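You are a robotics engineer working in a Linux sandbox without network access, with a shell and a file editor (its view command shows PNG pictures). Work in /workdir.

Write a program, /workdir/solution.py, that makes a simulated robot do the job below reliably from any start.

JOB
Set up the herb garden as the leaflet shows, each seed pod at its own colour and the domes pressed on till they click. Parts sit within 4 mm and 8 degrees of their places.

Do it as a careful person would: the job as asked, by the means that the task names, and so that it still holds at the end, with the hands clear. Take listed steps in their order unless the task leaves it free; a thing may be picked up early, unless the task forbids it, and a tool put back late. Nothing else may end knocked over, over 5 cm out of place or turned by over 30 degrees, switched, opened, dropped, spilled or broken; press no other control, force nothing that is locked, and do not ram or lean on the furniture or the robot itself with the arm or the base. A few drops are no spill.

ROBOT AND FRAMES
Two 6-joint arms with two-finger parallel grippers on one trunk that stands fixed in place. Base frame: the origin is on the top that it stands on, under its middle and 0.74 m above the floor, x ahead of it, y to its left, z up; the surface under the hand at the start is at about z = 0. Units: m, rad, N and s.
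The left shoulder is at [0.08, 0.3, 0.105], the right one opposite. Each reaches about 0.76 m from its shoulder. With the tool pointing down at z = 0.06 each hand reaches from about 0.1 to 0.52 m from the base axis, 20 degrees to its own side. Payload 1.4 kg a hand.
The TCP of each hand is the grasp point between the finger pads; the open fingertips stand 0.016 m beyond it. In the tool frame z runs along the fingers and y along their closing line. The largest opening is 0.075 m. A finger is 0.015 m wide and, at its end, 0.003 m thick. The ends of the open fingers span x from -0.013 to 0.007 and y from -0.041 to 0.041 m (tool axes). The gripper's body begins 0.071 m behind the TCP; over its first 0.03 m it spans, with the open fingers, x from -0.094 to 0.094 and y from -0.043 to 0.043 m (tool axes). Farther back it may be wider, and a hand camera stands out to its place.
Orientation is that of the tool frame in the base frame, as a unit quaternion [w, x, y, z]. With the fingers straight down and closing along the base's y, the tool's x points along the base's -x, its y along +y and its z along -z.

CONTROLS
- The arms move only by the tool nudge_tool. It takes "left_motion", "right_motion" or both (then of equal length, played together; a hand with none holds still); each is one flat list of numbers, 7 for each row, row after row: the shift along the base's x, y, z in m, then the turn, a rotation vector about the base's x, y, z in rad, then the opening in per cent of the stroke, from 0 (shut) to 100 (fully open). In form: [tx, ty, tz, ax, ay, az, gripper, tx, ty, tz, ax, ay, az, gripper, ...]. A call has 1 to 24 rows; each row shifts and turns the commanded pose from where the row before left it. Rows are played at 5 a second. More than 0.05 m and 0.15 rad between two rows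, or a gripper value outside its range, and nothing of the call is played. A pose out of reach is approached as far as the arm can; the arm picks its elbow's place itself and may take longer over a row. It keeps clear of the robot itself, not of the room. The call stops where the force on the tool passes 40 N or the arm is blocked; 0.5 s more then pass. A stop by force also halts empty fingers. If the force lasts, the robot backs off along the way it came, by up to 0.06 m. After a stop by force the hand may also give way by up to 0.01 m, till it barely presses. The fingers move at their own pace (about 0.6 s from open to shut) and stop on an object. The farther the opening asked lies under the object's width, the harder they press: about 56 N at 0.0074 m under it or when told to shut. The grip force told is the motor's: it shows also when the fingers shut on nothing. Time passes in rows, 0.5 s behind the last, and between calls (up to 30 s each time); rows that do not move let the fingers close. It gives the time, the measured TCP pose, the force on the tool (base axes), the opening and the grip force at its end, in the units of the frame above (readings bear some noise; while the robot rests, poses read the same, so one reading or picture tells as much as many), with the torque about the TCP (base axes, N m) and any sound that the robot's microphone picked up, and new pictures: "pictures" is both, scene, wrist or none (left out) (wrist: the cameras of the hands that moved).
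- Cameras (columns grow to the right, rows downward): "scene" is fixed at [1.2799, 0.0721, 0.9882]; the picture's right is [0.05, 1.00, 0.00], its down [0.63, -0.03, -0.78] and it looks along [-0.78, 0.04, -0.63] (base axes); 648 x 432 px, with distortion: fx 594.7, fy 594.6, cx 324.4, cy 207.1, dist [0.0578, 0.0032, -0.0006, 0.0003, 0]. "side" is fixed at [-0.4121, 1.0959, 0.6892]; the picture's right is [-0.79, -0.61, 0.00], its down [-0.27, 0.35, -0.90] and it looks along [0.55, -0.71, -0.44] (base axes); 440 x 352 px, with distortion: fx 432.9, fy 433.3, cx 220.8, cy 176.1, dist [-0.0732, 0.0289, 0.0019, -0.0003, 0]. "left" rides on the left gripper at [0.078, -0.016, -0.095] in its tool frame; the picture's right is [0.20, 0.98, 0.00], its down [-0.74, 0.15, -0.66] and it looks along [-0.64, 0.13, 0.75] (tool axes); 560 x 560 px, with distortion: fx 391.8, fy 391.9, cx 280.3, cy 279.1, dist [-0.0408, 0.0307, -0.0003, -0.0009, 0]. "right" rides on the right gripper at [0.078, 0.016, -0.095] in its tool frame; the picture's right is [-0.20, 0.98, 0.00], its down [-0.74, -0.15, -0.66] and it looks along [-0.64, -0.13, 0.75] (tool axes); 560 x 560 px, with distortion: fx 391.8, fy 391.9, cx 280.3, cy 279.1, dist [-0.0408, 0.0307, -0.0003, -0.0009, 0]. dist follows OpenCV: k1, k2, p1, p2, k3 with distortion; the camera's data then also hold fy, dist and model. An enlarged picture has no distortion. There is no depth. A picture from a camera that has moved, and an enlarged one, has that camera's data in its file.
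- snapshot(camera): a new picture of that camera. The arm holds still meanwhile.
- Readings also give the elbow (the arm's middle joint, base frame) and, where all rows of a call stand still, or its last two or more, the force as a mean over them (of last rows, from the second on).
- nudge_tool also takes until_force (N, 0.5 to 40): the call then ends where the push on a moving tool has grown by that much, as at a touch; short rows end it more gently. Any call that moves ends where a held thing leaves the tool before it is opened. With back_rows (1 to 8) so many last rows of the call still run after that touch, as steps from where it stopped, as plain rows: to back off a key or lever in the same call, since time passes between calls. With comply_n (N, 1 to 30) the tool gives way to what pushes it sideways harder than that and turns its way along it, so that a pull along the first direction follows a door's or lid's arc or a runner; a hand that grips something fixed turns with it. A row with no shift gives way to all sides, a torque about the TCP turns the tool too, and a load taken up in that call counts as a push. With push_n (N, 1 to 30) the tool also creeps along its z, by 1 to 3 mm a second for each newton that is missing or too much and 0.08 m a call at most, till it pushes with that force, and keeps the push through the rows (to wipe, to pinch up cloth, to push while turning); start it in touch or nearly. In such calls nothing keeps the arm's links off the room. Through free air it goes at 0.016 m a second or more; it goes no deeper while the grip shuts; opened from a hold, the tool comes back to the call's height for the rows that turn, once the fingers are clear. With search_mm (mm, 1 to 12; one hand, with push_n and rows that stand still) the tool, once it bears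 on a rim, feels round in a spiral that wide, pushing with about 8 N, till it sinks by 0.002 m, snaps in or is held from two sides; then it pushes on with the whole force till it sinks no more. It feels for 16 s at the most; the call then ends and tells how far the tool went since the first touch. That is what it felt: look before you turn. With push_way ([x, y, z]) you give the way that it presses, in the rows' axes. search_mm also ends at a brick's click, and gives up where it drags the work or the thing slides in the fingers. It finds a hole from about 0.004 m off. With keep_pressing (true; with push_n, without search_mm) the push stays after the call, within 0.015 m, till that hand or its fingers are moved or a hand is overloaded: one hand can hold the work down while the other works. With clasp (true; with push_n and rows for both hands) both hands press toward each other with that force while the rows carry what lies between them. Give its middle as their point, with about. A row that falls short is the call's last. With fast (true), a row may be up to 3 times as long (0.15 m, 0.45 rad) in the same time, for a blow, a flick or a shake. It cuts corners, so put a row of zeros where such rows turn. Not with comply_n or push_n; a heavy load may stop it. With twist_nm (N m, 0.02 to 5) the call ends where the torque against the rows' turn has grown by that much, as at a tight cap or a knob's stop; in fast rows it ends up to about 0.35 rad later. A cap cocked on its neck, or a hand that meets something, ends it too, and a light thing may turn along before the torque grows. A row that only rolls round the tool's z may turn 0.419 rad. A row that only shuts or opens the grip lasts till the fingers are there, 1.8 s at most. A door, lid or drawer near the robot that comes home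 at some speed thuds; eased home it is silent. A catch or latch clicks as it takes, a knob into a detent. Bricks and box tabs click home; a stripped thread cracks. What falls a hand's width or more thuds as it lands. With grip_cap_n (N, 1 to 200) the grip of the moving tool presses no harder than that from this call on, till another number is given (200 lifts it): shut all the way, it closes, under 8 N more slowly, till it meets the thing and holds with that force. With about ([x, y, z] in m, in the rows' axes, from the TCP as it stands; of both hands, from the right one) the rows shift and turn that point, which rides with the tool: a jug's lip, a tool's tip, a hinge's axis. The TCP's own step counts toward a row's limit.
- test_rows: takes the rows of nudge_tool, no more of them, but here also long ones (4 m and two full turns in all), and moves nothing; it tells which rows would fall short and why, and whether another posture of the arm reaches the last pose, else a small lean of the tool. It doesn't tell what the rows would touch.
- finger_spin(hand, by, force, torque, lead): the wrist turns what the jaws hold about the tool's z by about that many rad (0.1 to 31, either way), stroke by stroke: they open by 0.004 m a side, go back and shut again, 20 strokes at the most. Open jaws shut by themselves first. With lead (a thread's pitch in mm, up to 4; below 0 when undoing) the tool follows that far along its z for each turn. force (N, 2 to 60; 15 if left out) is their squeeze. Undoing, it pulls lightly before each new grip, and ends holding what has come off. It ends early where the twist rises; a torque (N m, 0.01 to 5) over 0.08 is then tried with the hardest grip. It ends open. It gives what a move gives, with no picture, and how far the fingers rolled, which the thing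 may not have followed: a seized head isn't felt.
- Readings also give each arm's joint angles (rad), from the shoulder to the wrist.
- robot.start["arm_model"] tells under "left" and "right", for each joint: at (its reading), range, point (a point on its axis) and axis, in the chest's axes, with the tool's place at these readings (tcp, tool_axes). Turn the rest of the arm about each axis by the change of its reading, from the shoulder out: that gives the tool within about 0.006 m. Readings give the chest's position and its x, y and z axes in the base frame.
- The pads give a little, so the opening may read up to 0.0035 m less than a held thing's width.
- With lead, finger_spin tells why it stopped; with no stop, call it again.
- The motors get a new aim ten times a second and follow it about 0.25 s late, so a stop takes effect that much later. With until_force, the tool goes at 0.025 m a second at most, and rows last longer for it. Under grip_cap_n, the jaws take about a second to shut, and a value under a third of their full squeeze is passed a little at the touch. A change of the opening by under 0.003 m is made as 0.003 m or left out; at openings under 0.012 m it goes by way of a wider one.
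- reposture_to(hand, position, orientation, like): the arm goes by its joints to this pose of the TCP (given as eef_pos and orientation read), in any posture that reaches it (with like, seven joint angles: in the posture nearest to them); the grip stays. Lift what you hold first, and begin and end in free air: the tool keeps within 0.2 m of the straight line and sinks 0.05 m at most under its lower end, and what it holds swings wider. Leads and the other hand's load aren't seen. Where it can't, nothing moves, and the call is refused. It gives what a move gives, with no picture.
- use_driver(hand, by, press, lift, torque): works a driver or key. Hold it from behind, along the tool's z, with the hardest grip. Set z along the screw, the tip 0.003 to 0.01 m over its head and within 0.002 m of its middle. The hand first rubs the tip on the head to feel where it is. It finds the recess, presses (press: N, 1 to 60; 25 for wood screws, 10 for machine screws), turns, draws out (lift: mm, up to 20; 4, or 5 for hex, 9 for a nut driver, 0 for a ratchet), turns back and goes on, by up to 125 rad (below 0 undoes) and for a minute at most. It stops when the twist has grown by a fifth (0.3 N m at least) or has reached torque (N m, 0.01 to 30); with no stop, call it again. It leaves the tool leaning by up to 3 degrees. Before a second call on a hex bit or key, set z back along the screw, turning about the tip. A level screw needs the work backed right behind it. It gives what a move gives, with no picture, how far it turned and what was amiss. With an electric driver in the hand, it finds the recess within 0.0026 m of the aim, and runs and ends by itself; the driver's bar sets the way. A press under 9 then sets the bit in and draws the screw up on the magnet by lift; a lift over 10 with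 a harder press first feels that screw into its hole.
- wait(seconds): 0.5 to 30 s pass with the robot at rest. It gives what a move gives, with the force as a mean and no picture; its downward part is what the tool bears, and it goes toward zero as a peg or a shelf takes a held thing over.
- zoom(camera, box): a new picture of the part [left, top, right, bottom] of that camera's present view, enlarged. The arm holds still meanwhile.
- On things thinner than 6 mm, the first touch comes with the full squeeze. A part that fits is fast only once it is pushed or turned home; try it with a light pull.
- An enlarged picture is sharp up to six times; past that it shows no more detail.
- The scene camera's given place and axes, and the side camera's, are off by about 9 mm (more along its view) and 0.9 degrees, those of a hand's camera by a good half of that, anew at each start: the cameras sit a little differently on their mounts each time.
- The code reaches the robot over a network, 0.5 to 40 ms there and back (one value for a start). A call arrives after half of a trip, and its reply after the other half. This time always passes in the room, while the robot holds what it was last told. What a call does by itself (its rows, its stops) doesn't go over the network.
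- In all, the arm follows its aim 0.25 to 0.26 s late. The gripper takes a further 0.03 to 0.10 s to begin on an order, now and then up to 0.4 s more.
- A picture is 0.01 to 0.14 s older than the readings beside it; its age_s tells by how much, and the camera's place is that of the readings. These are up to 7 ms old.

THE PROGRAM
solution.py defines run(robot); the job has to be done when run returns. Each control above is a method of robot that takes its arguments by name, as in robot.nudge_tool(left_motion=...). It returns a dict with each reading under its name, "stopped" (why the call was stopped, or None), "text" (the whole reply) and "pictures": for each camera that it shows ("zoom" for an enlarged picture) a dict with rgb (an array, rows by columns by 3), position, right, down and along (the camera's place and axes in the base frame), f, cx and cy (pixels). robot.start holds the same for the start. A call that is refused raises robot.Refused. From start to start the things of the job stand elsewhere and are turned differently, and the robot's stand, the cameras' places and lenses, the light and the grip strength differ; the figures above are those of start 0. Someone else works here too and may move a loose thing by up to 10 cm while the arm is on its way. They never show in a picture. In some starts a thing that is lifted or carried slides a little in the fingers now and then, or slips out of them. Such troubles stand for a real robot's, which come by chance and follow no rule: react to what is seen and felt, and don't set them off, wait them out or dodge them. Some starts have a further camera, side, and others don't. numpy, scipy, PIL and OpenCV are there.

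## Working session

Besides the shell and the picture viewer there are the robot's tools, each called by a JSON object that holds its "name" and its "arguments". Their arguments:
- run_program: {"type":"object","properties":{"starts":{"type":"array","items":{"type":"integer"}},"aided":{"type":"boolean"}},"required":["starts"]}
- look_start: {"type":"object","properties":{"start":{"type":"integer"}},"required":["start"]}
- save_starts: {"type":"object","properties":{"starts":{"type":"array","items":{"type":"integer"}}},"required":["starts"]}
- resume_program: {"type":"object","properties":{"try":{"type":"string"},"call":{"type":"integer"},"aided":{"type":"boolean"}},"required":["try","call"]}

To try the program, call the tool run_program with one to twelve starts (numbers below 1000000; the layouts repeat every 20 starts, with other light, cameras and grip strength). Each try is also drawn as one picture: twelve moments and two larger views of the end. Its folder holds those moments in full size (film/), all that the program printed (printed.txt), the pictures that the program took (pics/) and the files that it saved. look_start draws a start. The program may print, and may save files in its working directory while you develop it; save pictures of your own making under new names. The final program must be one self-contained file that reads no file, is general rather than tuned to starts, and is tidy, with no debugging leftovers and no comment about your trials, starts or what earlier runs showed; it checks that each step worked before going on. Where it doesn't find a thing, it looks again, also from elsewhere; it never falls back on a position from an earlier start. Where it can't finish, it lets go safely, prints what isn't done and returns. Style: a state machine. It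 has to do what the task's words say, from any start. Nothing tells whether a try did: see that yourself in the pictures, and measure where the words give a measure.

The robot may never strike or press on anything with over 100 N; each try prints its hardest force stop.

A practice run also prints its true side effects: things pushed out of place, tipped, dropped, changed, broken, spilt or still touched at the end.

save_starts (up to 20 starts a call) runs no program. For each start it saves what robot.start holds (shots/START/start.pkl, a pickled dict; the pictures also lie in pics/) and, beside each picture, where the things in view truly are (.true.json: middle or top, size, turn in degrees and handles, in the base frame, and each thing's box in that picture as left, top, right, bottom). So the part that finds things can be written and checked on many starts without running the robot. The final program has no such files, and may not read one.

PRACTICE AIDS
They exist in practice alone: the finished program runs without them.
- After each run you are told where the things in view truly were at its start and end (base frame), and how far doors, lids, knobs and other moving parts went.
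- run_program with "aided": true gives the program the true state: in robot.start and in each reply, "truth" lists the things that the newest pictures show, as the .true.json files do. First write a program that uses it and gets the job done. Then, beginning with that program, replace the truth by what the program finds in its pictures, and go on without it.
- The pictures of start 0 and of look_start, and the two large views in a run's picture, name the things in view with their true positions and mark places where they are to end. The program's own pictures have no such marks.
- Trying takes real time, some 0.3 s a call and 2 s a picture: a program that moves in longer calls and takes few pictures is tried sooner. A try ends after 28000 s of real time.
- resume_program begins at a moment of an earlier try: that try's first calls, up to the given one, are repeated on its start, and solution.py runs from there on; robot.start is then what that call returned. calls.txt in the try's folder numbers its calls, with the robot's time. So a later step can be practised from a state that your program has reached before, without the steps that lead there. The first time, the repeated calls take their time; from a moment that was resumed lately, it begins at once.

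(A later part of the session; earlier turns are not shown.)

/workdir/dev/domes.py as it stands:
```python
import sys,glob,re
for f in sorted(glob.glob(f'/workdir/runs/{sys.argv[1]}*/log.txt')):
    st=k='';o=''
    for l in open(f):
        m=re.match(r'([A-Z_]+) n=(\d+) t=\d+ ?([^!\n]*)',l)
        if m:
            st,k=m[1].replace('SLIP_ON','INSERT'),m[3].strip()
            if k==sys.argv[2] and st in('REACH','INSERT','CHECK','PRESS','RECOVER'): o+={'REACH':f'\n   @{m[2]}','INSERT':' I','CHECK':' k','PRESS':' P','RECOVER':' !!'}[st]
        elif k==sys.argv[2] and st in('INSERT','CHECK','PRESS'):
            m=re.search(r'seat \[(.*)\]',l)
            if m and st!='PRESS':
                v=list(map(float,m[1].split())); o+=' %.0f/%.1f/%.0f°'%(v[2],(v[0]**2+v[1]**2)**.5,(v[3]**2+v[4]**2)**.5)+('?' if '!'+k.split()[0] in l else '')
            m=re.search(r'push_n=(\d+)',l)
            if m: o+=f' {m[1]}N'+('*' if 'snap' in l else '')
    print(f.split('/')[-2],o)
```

View /workdir/runs/039_start161/film.png

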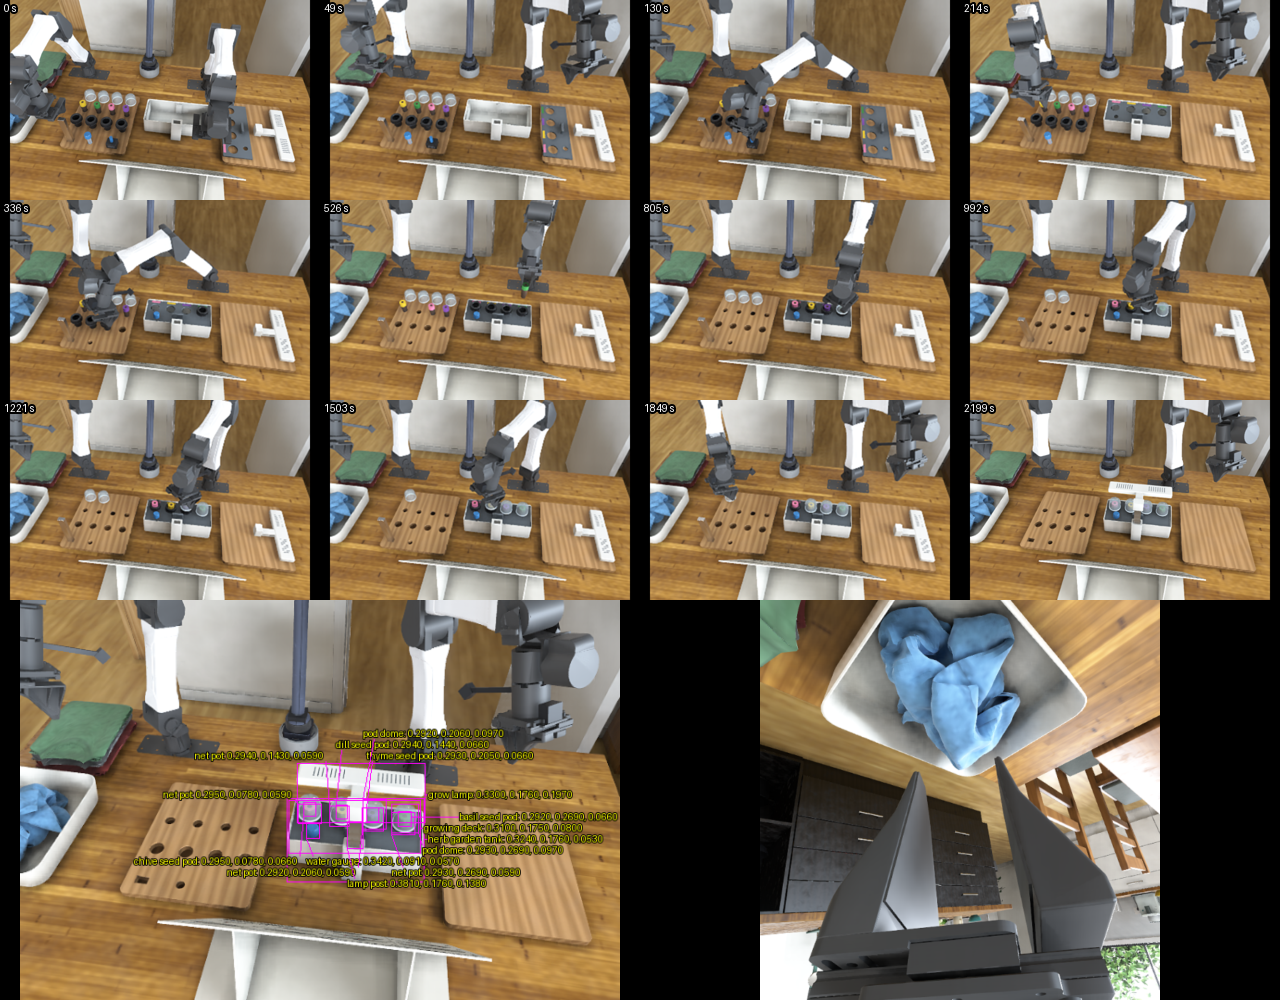

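```bash
cd /workdir && grep -n '"dome": Kind' -A1 src_031/b_shapes.py src_034/b_shapes.py src_035/b_shapes.py | cut -c1-220; awk '/^REACH n=410/,/^REACH n=604/' runs/039_start161/log.txt | cut -c1-190 | head -120
```

```text
src_031/b_shapes.py:332:    "dome": Kind(dome_shape(), 0.7, (Grip((0, 0, 9), 48),), squeeze=7, depth=12, hover=40, push=4,
src_031/b_shapes.py-333-                 top=(0, 0, 42), tumbles=((0, 180, 0), (0, 90, 0)), snug=7.5, clicks=True, count=4, flat=True),
--
src_034/b_shapes.py:331:    "dome": Kind(dome_shape(), 0.7, (Grip((0, 0, 14), 48),), squeeze=8, depth=12, hover=40, push=4,
src_034/b_shapes.py-332-                 top=(0, 0, 42), tumbles=((0, 180, 0), (0, 90, 0)), snug=7.5, clicks=True, count=4, flat=True),
--
src_035/b_shapes.py:331:    "dome": Kind(dome_shape(), 0.7, (Grip((0, 0, 11), 48),), squeeze=8, depth=12, hover=40, push=4,
src_035/b_shapes.py-332-                 top=(0, 0, 42), tumbles=((0, 180, 0), (0, 90, 0)), snug=7.5, clicks=True, count=4, flat=True),
REACH n=410 t=692 dome
@414 dome:93/10 hand [-1.5 2. 38.8 -0.1 0. 0.1]
@416 dome:94/10 hand [-0.2 1.3 3. 0. 0.2 0.1]
settle [1.4 1. ]
@419 dome:92/10 hand [-0.1 -1.5 -0.4 0.2 0. -0.2]
GRASP n=419 t=705 dome
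#421 grip_c=9 F [0 0 1] w 45.5 g 9 z 45.7
SQUASH 1.01 mm w 45.5
@423 dome:93/9 hand [-0.8 0.2 -1.3 0.3 -0.5 -0.2]
@425 dome:92/9 hand [-0.8 0.2 -1.4 0.3 -0.4 -0.2]
CARRY n=425 t=710 dome
ALIGN n=428 t=719 dome
@429 tank:77/5 dome:91/9 hand [-0.8 0.2 -1.5 0.3 -0.3 -0.2] seat [-1.9 -0.4 38.5 0.4 0.5 -0.1]
SLIP_ON n=429 t=719 dome
@431 tank:80/4 dome:92/9 hand [-0.8 0.2 -1.6 0.3 -0.2 -0.2] seat [-0.4 -0.4 20.3 -0.4 -0.2 0. ]
settle [1.3 1.1 1. 0.5]
@436 tank:79/4 dome:90/9 hand [-0.8 0.1 -1.7 0.3 -0.2 -0.2] seat [ 0.1 0.9 16.1 0.4 0.3 -0.1]
#437 until_=12 F [4 1 4] w 45.5 g 10 z 111.8
@438 tank:78/4 dome:88/9 hand [-0.8 0.1 -1.9 0.1 -0.2 -0.2] seat [ 0. 0.1 10.2 -1. -1. 0.1]
@441 tank:80/4 dome:93/9 hand [-0.8 0.1 -1.9 0.1 -0.1 -0.2] seat [-0.4 1. 15.7 0.7 -0. -0. ]
settle [0.7 0.9 0.9 0.8]
@446 tank:78/4 dome:91/9 hand [-0.8 0.1 -1.9 0.1 -0.1 -0.2] seat [ 0.9 0.4 18.6 -0.1 0.1 0.1]
#447 until_=12 !! stopped in row 5 (left hand): the force on the tool changed by as much as was asked; the commanded pose now lies on the row's line, as far along as the tool got F [0 1 1] w
@449 tank:78/4 dome:91/9 hand [-0.7 0. -2.1 0. -0.3 -0.2] seat [-0.2 0.6 10.7 -0.2 0. -0.1]
@451 tank:79/4 dome:93/9 hand [-0.7 0.1 -2.1 0.1 -0.3 -0.2] seat [-0.3 -1.2 13.4 0.5 0.4 -0. ]
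settle [0.3]
@453 tank:79/4 dome:94/9 hand [-0.7 0.1 -2.1 0.1 -0.3 -0.2] seat [ 0.2 0.5 17.7 -0.1 0.1 -0.1]
#454 until_=12 !! stopped in row 5 (left hand): the force on the tool changed by as much as was asked; the commanded pose now lies on the row's line, as far along as the tool got F [0 0 1] w
@456 tank:80/4 dome:87/9 hand [-0.7 0. -2.2 0. -0.2 -0.2] seat [-0.2 1. 10.7 0.6 0.1 0.2]
@458 tank:80/4 dome:92/9 hand [-0.8 0. -2.2 0.1 -0.1 -0.2] seat [-0.4 -0.6 16.2 0.1 -0.1 -0.3]
#459 until_=12 !! stopped in row 5 (left hand): the force on the tool changed by as much as was asked; the commanded pose now lies on the row's line, as far along as the tool got F [ 0 0 -1]
@461 tank:80/4 dome:91/9 hand [-0.8 0. -2.3 -0.1 0.3 -0.2] seat [-0.4 -0.5 10.4 0.3 -0.2 -0.2]
@463 tank:81/4 dome:91/9 hand [-0.8 0. -2.4 -0.1 0.5 -0.2] seat [-0.5 0.9 15.2 0.2 -0.1 0.1]
settle [1.4 0.7 1.2 0.8]
@468 tank:79/4 dome:92/9 hand [-0.9 0. -2.4 -0.1 0.5 -0.2] seat [ 1. 0.5 16.9 -0.1 0. 0. ]
#469 until_=12 F [ 4 0 10] w 45.5 g 10 z 111.2
@470 tank:78/4 dome:88/9 hand [-0.9 0. -2.6 -0.1 0.8 -0.2] seat [ 1. -0.3 10.1 0.2 -0.2 0.1]
@473 tank:81/4 dome:92/9 hand [-1. 0. -2.6 -0.2 1. -0.2] seat [-1.1 0.7 17.2 0.8 -0.1 0.2]
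settle [0.4 0.7 0.8 0.8]
@478 tank:80/4 dome:91/9 hand [-1. 0. -2.6 -0.2 1. -0.2] seat [-0.6 -0.1 18.2 0.1 -0. 0.2]
#479 until_=12 F [ 3 -1 9] w 45.5 g 10 z 110.9
@480 tank:78/4 dome:90/9 hand [-1. 0. -2.8 -0.4 1.1 -0.2] seat [-0.5 0.1 10.1 -0. -0.4 -0.1]
@483 tank:76/4 dome:93/9 hand [-1. 0. -2.7 -0.5 1.3 -0.2] seat [ 1.1 1.1 17.8 0.3 -0. -0.4]
settle [1.3 0.8 0.4]
@487 tank:76/4 dome:92/9 hand [-1.1 -0. -2.8 -0.5 1.3 -0.2] seat [ 0.9 0.4 16.5 0.3 0. 0.4]
#488 until_=12 F [ 3 -1 5] w 45.5 g 10 z 111.0
@489 tank:73/4 dome:87/9 hand [-1. -0.1 -2.8 -0.6 1.2 -0.2] seat [ 0.2 -0.8 10. -1.1 -1. -0.1]
@492 tank:76/4 dome:91/9 hand [-1. -0. -2.9 -0.6 1.3 -0.2] seat [-1.9 -0.4 15.9 0.1 0.8 -0.2]
settle [0.7 1.4 1. 1.4]
@497 tank:80/4 dome:89/9 hand [-1. -0. -2.9 -0.6 1.3 -0.2] seat [-0.1 -1.2 17.3 0.1 0.3 0.2]
settle [0.6]
@499 tank:78/4 dome:91/9 hand [-1. -0.1 -2.9 -0.6 1.3 -0.2] seat [ 0. 0.3 17.2 0.3 0. 0.1]
#500 until_=12 F [2 0 5] w 45.5 g 10 z 112.5
@501 tank:76/4 dome:91/9 hand [-1.1 -0.1 -2.9 -0.6 1.4 -0.2] seat [-0.3 -0.6 11.6 -0.8 -0.8 -0.3]
@504 tank:73/4 dome:93/9 hand [-1.1 -0. -2.9 -0.6 1.5 -0.2] seat [-1.9 -1.6 14.4 0.1 0.6 -0.7]
settle [0.3]
@506 tank:75/4 dome:91/9 hand [-1.1 -0. -2.9 -0.6 1.5 -0.2] seat [ 0.3 -0.1 17.6 -0.2 0.1 -0.3]
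#507 until_=12 F [ 3 2 10] w 45.5 g 9 z 111.5
@508 tank:74/4 dome:89/9 hand [-1. 0. -3.4 -0. 1.2 -0.2] seat [-0.7 1.1 11.1 -1.1 0.7 -0. ]
@511 tank:80/4 dome:91/9 hand [-1. 0. -3.4 0.1 1.2 -0.2] seat [-1. -0.8 14.7 1.2 0.6 0.2]
settle [1.7 1.3]
@514 tank:81/4 dome:93/9 hand [-1.1 0. -3.3 0.2 1.2 -0.2] seat [-1.1 0.9 15.5 0.4 -0. -0.1]
CARRY n=514 t=818 dome
ALIGN n=517 t=827 dome
@518 dome:89/9 hand [-1.1 0. -3.3 0.2 1.2 -0.2] seat [-0.3 -1.3 40.9 -0.3 0. -0.2]
@520 dome:93/9 hand [-1.1 0.1 -3.2 0.2 1.1 -0.2] seat [-0.4 0.3 3.1 -0. -0.2 0.1]
INSERT n=520 t=829 dome
#521 until_=12 F [-2 4 -1] w 45.5 g 10 z 46.8
#522 push_n=5 F [ 1 -4 8] w 45.5 g 10 z 43.2
RELEASE n=522 t=834 dome
CHECK n=526 t=838 dome
@527 dome:93/10 hand [-2.8 -1.1 34.6 0.1 1.9 -0.2] seat [ 1.5 -5.1 0.1 -0.2 0. -0.2]
CHOOSE n=527 t=838
plan left cost 2.6 tilt 10 az -76>-45 (0, 0, 11) from [230. -49. 16.]
REACH n=527 t=838 dome
@529 dome:90/10 hand [ 0.1 0.8 40.8 -0.4 -0.1 0.1]
@531 dome:92/10 hand [ 0.1 -1.4 -1. 0.1 0. 0.1]
GRASP n=531 t=843 dome
#533 grip_c=9 F [-2 2 -1] w 45.1 g 10 z 46.6
SQUASH 1.30 mm w 45.1
@535 dome:92/9 hand [-0.1 0.1 -1.2 0.2 0. 0. ]
@537 dome:91/9 hand [-0.1 0.1 -1.2 0.1 0. 0.1]
CARRY n=537 t=849 dome
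ALIGN n=540 t=858 dome
@541 tank:66/7 dome:92/9 hand [-0.1 0.1 -1.4 0.1 0.1 0.1] seat [ 0.2 -0.6 41.2 -0.1 -0.1 0.3]
SLIP_ON n=541 t=858 dome
@543 tank:69/6 dome:93/9 hand [-0. 0.1 -1.4 0.1 0.1 0.1] seat [ 0.1 -0.4 18.7 -0.2 -0. 0.1]
#544 until_=12 !! stopped in row 5 (left hand): the force on the tool changed by as much as was asked; the commanded pose now lies on the row's line, as far along as the tool got F [0 0 0] w
@546 tank:68/5 dome:80/8 hand [-0.8 0. -2.9 0.2 4.6 0. ] seat [-0.3 0.7 10. 4.5 1.9 -0.2]
@548 tank:66/7 dome:91/9 hand [-1. 0.1 -2.7 0.2 5.2 0. ] seat [ 0. 0.1 18.8 0.8 0. -0.2]
#549 until_=12 F [ 2 -2 6] w 45.5 g 10 z 110.7
@550 tank:67/6 dome:84/8 hand [-1. 0. -2.9 0.1 5.1 0.1] seat [-0.1 0.1 9.6 -0.9 -1.1 0.2]
@553 tank:67/6 dome:89/9 hand [-1. 0. -2.8 0.1 5.4 0.1] seat [ 0.4 -0.3 13.7 0.7 0.9 -0.4]
settle [0.4]
@555 tank:65/7 dome:90/9 hand [-1. 0. -2.8 0.1 5.5 0.1] seat [-0.2 -0.2 17.3 0.1 0.1 -0.1]
#556 until_=12 F [3 0 2] w 45.1 g 10 z 107.7
@557 tank:70/5 dome:82/7 hand [-1. 0. -2.9 0.1 5.5 0.1] seat [-0.2 0.4 6.5 -0.7 -0.8 -0.1]
@559 tank:68/6 dome:91/9 hand [-1. 0. -2.9 0.1 5.6 0.1] seat [ 0.1 -0.1 14.1 0.5 0.2 -0.1]
#560 until_=12 F [ 3 -1 6] w 45.5 g 10 z 113.5
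@561 tank:67/6 dome:86/9 hand [-1.1 0. -2.9 0.1 5.6 0.1] seat [ 0.9 -2.2 12.7 -0.9 -1.2 -0. ]
@564 tank:68/6 dome:88/9 hand [-1.1 0.1 -2.8 0.1 5.6 0.1] seat [-0.5 1.3 13.6 0.6 0.5 0. ]
settle [0.9 1.1 1.4 0.5]
@569 tank:66/7 dome:88/9 hand [-1.1 0.1 -2.9 0.1 5.7 0.1] seat [-0.3 -0.4 15.9 0.2 -0. -0. ]
#570 until_=12 F [ 1 -2 10] w 45.5 g 11 z 112.3
@571 tank:68/6 dome:91/9 hand [-1.1 0. -3. -0.1 6. 0.1] seat [-0.9 -1.2 11.7 0.1 -0.3 -0.1]
@574 tank:69/6 dome:90/9 hand [-1.2 0. -3. -0.1 6.1 0.1] seat [-0.1 2.5 13.3 0.5 1. -0.3]
settle [1.4 0.7 1. 1. ]
@579 tank:67/6 dome:90/9 hand [-1.2 0. -3. -0.1 6.2 0.1] seat [ 1.3 1.2 17.1 -0.3 -0.2 0.2]
settle [0.9 0.5]
@582 tank:69/7 dome:91/9 hand [-1.2 0. -3. -0.1 6.3 0.1] seat [-0.3 -0.3 16.1 -0. -0. 0.1]
#583 until_=12 F [1 1 2] w 45.5 g 10 z 103.8
@584 tank:72/5 dome:79/7 hand [-1.1 -0. -3.2 -0.2 6.2 0.1] seat [-0.7 0.5 2.8 -0. -0.1 0.1]
#585 push_n=4 F [3 0 8] w 45.5 g 10 z 102.1
RELEASE n=586 t=910 dome
CHECK n=588 t=913 dome
@589 tank:70/7 dome:79/8 hand [-1.2 -0.9 37.2 -0.3 3.6 -0.3] seat [-0.4 -0.1 1.5 -2.1 -0.9 -0. ]
PRESS n=589 t=913 dome
#594 grip_c=10 F [ 0 0 -1] w 0.0 g 26 z 165.6
@595 tank:82/4 dome:83/9 hand [15.4 1. 58.3 7.9 -0.1 44.2] seat [-0.4 0.1 1.3 -0.7 -0.6 0. ]
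settle [0.9]
```

```bash
cd /workdir && python dev/domes.py 031 dome | cut -c1-260; python dev/domes.py 034 dome | cut -c1-260; cat dev/crop.py dev/raw.py
```

```text
031_start101 
   @397 I 2/0.6/0° 4N -0/0.9/1° k 1/0.2/1° P 10N 16N* k
   @450 I 5/0.6/1° 4N 0/0.2/1° k 1/1.7/1° P 10N 16N 21N* k
   @503 I 8/1.2/1° 11/3.0/2° 15/1.1/0° 8/1.2/1° 10/1.7/2° 16/0.8/0° 8/1.2/2° 10/1.6/1° 17/1.3/0° 6/1.4/1° 4N 6/1.4/1° k 3/2.2/1° P 10N 16N 21N* k
   @581 I 1/0.7/0° 4N 1/0.7/1° k 2/0.2/0° P 10N 16N* k
031_start104 
   @456 I 6/1.0/5° 4N -1/3.1/5° k 0/0.8/2° P 10N 16N* k
   @503 I 3/0.4/0° 4N 0/1.4/1° k 1/0.6/1° P 10N 16N* k
   @544 I 1/0.6/1° 4N 0/1.9/1° k 1/0.4/1° P 10N 16N* k
   @593 I 10/2.9/1° 10/2.4/1° 18/1.4/0° 4/0.7/1° 4N 1/1.0/1° k 1/0.1/1° P 10N 16N* k
031_start108 
   @433 I 2/0.5/0° 4N 1/0.9/0° k 1/0.4/1° P 10N* k
   @482 I 9/0.8/1° 10/1.9/2° 17/0.8/0° 3/0.6/0° 4N 2/0.9/1° k 2/0.2/0° P 10N 16N* k
   @542 I 8/2.0/3° 10/2.5/2° 16/1.3/6° 17/0.6/0° 2/0.4/0° 4N 1/1.5/1° k 1/0.5/1° P 10N 16N* k
   @598 I 3/0.0/1° 4N 1/0.9/1° k 2/0.7/0° P 10N 16N* k
031_start112 
   @379 I 9/0.7/2° 12/0.5/1° 16/0.7/0° 8/0.1/1° 9/0.3/1° 17/1.1/1° 10/0.9/3° 10/2.5/1° 16/1.2/0° 8/0.6/1° 4N 8/0.6/2° k 7/1.4/3° P 10N 16N* k
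   @451 I 2/0.7/0° 4N 0/1.2/1° k 1/0.5/1° P 10N 16N* k
   @493 I 6/0.8/1° 4N 0/1.9/2° k 1/0.4/2° P 10N 16N* k
   @538 I 10/0.8/2° 10/0.3/1° 17/0.4/0° 10/0.7/3° 10/0.7/0° 15/0.3/0° 8/0.6/2° 9/0.4/1° 16/1.2/0° 11/0.5/1° 4N 11/0.5/1° k 12/2.2/9° P !!
031_start114 
   @413 I 9/0.9/6° 10/2.3/2° 17/1.6/0° 16/0.4/0° 8/1.4/0° 15/0.8/1° 10/2.3/0° 9/4.1/1° 17/2.2/0° 16/0.9/0° 10/0.6/1° 4N 11/0.9/1° k 10/1.6/8° P 10N 16N 21N 26N k 5/1.5/15° P 10N 16N 21N 26N k 5/1.2/14° P 10N 16N 21N 26N k 5/1.2/14°
   @538 I 4/0.9/1° 4N -0/0.5/1° k 0/1.0/1° P 10N* k
   @585 I 5/0.9/1° 4N 0/1.6/1° k 1/0.5/1° P 10N 16N* k
   @633 I 3/0.6/0° 4N 1/0.6/1° k 2/0.1/1° P 10N 16N* k
   @685 I 11/3.0/1° 12/2.9/1° 14/1.5/0° 17/0.9/0° 5/1.0/0° 4N 1/1.0/1° k 2/0.2/0° P 10N 16N 21N* k
031_start116 
   @376 I 9/0.4/1° 10/0.4/2° 17/1.0/0° 9/0.6/1° 12/1.9/1° 17/0.3/0° 9/0.4/2° 11/1.2/2° 17/0.8/0° 8/1.3/1° 4N 8/1.3/1° k 9/0.6/8° P 10N 16N 21N 26N k 6/1.2/10° P 10N 16N 21N 26N k 6/0.9/9° P 10N 16N 21N 26N* k
   @494 I 8/0.8/5° 4N -0/0.8/4° k 1/1.4/3° P 10N 16N 21N* k
   @539 I 10/2.6/0° 10/1.5/2° 17/1.9/1° 17/0.3/0° 8/0.9/1° 9/0.9/2° 15/0.7/0° 10/3.4/0° 15/4.1/1° 17/2.0/0° 17/0.6/0° 4/1.3/0° 4N -1/1.8/1° k 1/0.4/1° P 10N 16N* k
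   @624 I 10/2.8/2° 11/2.9/1° 16/2.2/1° 18/0.4/0° 1/0.8/0° 4N 0/1.5/1° k 1/0.3/1° P 10N 16N 21N* k
034_start122 
   @397 I 4N 9/0.1/2° 10/0.9/1° 16/0.1/0° 4N 6/0.6/4° k 8/2.3/10° 9/2.4/11°
   @438 I 4N* -2/0.1/1° k
   @468 I 4N* -2/2.2/3° k
   @494 I 4N 1/1.7/3° k 2/0.8/1° P 10N 16N* k
   @537 I 4N -1/1.4/2° k -0/1.5/1° P 10N 16N 21N* k
034_start125 
   @427 I 4N 0/0.3/1° k 1/0.6/1° P 10N 16N 21N* k
   @466 I 4N -0/1.1/2° k 1/0.9/1° P 10N 16N 21N* k
   @512 I 4N -0/2.6/2° k 0/1.3/1° P 10N 16N* k
   @557 I 4N 1/2.9/4° k 1/1.7/3° P 10N 16N* k
034_start126 
   @395 I 4N 1/1.3/1° k 2/1.8/1° P 10N* k
   @433 I 4N 7/0.2/11° k 7/2.0/16° 7/1.5/15°
   @461 I 4N 1/8.1/1° k 4/3.8/7° 4/1.6/16°
   @497 I 4N 2/3.0/3° k 1/0.9/1° P 10N 16N* k
   @552 I 4N 0/2.0/4° k 1/3.0/3° P 10N 16N* k
   @597 I 4N 1/7.1/9° k 1/6.1/9° 2/1.7/19°
   @632 I 4N 1/2.6/3° k 1/1.3/2° P 10N 16N 21N* k
034_start131 
   @414 I 4N -0/1.5/2° k 2/1.7/1° P 10N 16N* k
   @455 I 4N 0/0.4/5° k 2/3.7/1° P 10N 16N* k
   @505 !!
   @515 I 4N 8/8.4/10° 6/4.9/0° 12/6.9/1°? !! I 5N k 0/1.4/0°
   @571 I 4N 8/14.7/8° 17/7.5/2°? !! !! k 1/16.2/0°
   @604 I 4N -15/0.5/6° k -12/2.0/5° -12/2.3/5° -12/2.4/5°
   @643 !! k 2/1.9/1° P 10N 16N* k
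   @669 I 4N 1/1.3/2° k 2/0.5/1° P 10N 16N* k
034_start132 
   @408 I 4N -0/2.5/5° k 1/0.5/3° P 10N 16N* k
   @452 I 4N 1/1.3/1° k 1/0.6/1° P 10N 16N* k
   @498 I 4N -1/3.4/5° k 1/1.4/3° P 10N 16N 21N* k
   @549 I 4N -1/3.2/2° k 0/1.6/1° P 10N 16N* k
034_start133 
   @385 I 4N -1/1.4/1° k 1/0.1/0° P 10N 16N* k
   @426 I 4N 0/0.9/1° k 1/2.1/0° P 10N 16N* k
   @468 I 4N 1/2.1/4° k 2/1.1/1° P 10N 16N 21N* k
   @508 I 4N -0/6.8/7° k 1/0.2/0° P 10N 16N* k
import sys,cv2,glob,numpy as np
run=sys.argv[1]; box=[int(v) for v in sys.argv[3].split(',')]; sc=float(sys.argv[4]); cols=int(sys.argv[5]) if len(sys.argv)>5 else 3
ims=[]
import pickle
f=open(f'/workdir/runs/{run}/replies.pkl','rb'); ns=[]
try:
    while True:
        n,name,r=pickle.load(f)
        if name=='snapshot': ns.append(n)
except Exception: pass
files=sorted((p for p in glob.glob(f'/workdir/runs/{run}/pics/*.png') if int(p.split('/')[-1].split('_')[0])>0),key=lambda p:int(p.split('/')[-1].split('_')[0]))
print(len(ns),len(files)); byn=dict(zip(ns,files))
for n in sys.argv[2].split(','):
    if n[0]=='o': im=cv2.imread(f'/workdir/runs/{run}/o{int(n[1:]):04d}.jpg')
    else: im=cv2.imread(byn[int(n)])[::-1,::-1]
    im=cv2.resize(im[box[1]:box[3],box[0]:box[2]],None,fx=sc,fy=sc,interpolation=cv2.INTER_CUBIC); cv2.putText(im,n,(5,20),0,.6,(0,255,255),2); ims.append(im)
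while len(ims)%cols: ims.append(0*ims[0])
cv2.imwrite('/workdir/pics/a.png',np.vstack([np.hstack(ims[k:k+cols]) for k in range(0,len(ims),cols)]))
import sys,cv2,glob,numpy as np
def bycall(run):
    calls=[int(l.split()[0]) for l in open(f'/workdir/runs/{run}/calls.txt') if l.split()[-1] in('snapshot','zoom')]
    fs=sorted((f for f in glob.glob(f'/workdir/runs/{run}/pics/*.png') if not f.split('/')[-1].startswith('000')),key=lambda f:int(f.split('/')[-1].split('_')[0]))
    return dict(zip(calls[::-1],fs[::-1]))
if __name__=='__main__':
    box=[int(v) for v in sys.argv[2].split(',')]; sc=float(sys.argv[3]); cols=int(sys.argv[4]); ims=[]
    for item in sys.argv[1].split(','):
        if ':' in item: run,item=item.split(':'); b=bycall(run)
        im=cv2.imread(b[int(item)])[::-1,::-1]
        im=cv2.resize(im[box[1]:box[3],box[0]:box[2]],None,fx=sc,fy=sc,interpolation=cv2.INTER_CUBIC); cv2.putText(im,item,(5,20),0,.6,(0,255,255),2); ims.append(im)
    while len(ims)%cols: ims.append(0*ims[0])
    cv2.imwrite('/workdir/pics/a.png',np.vstack([np.hstack(ims[k:k+cols]) for k in range(0,len(ims),cols)]))
```

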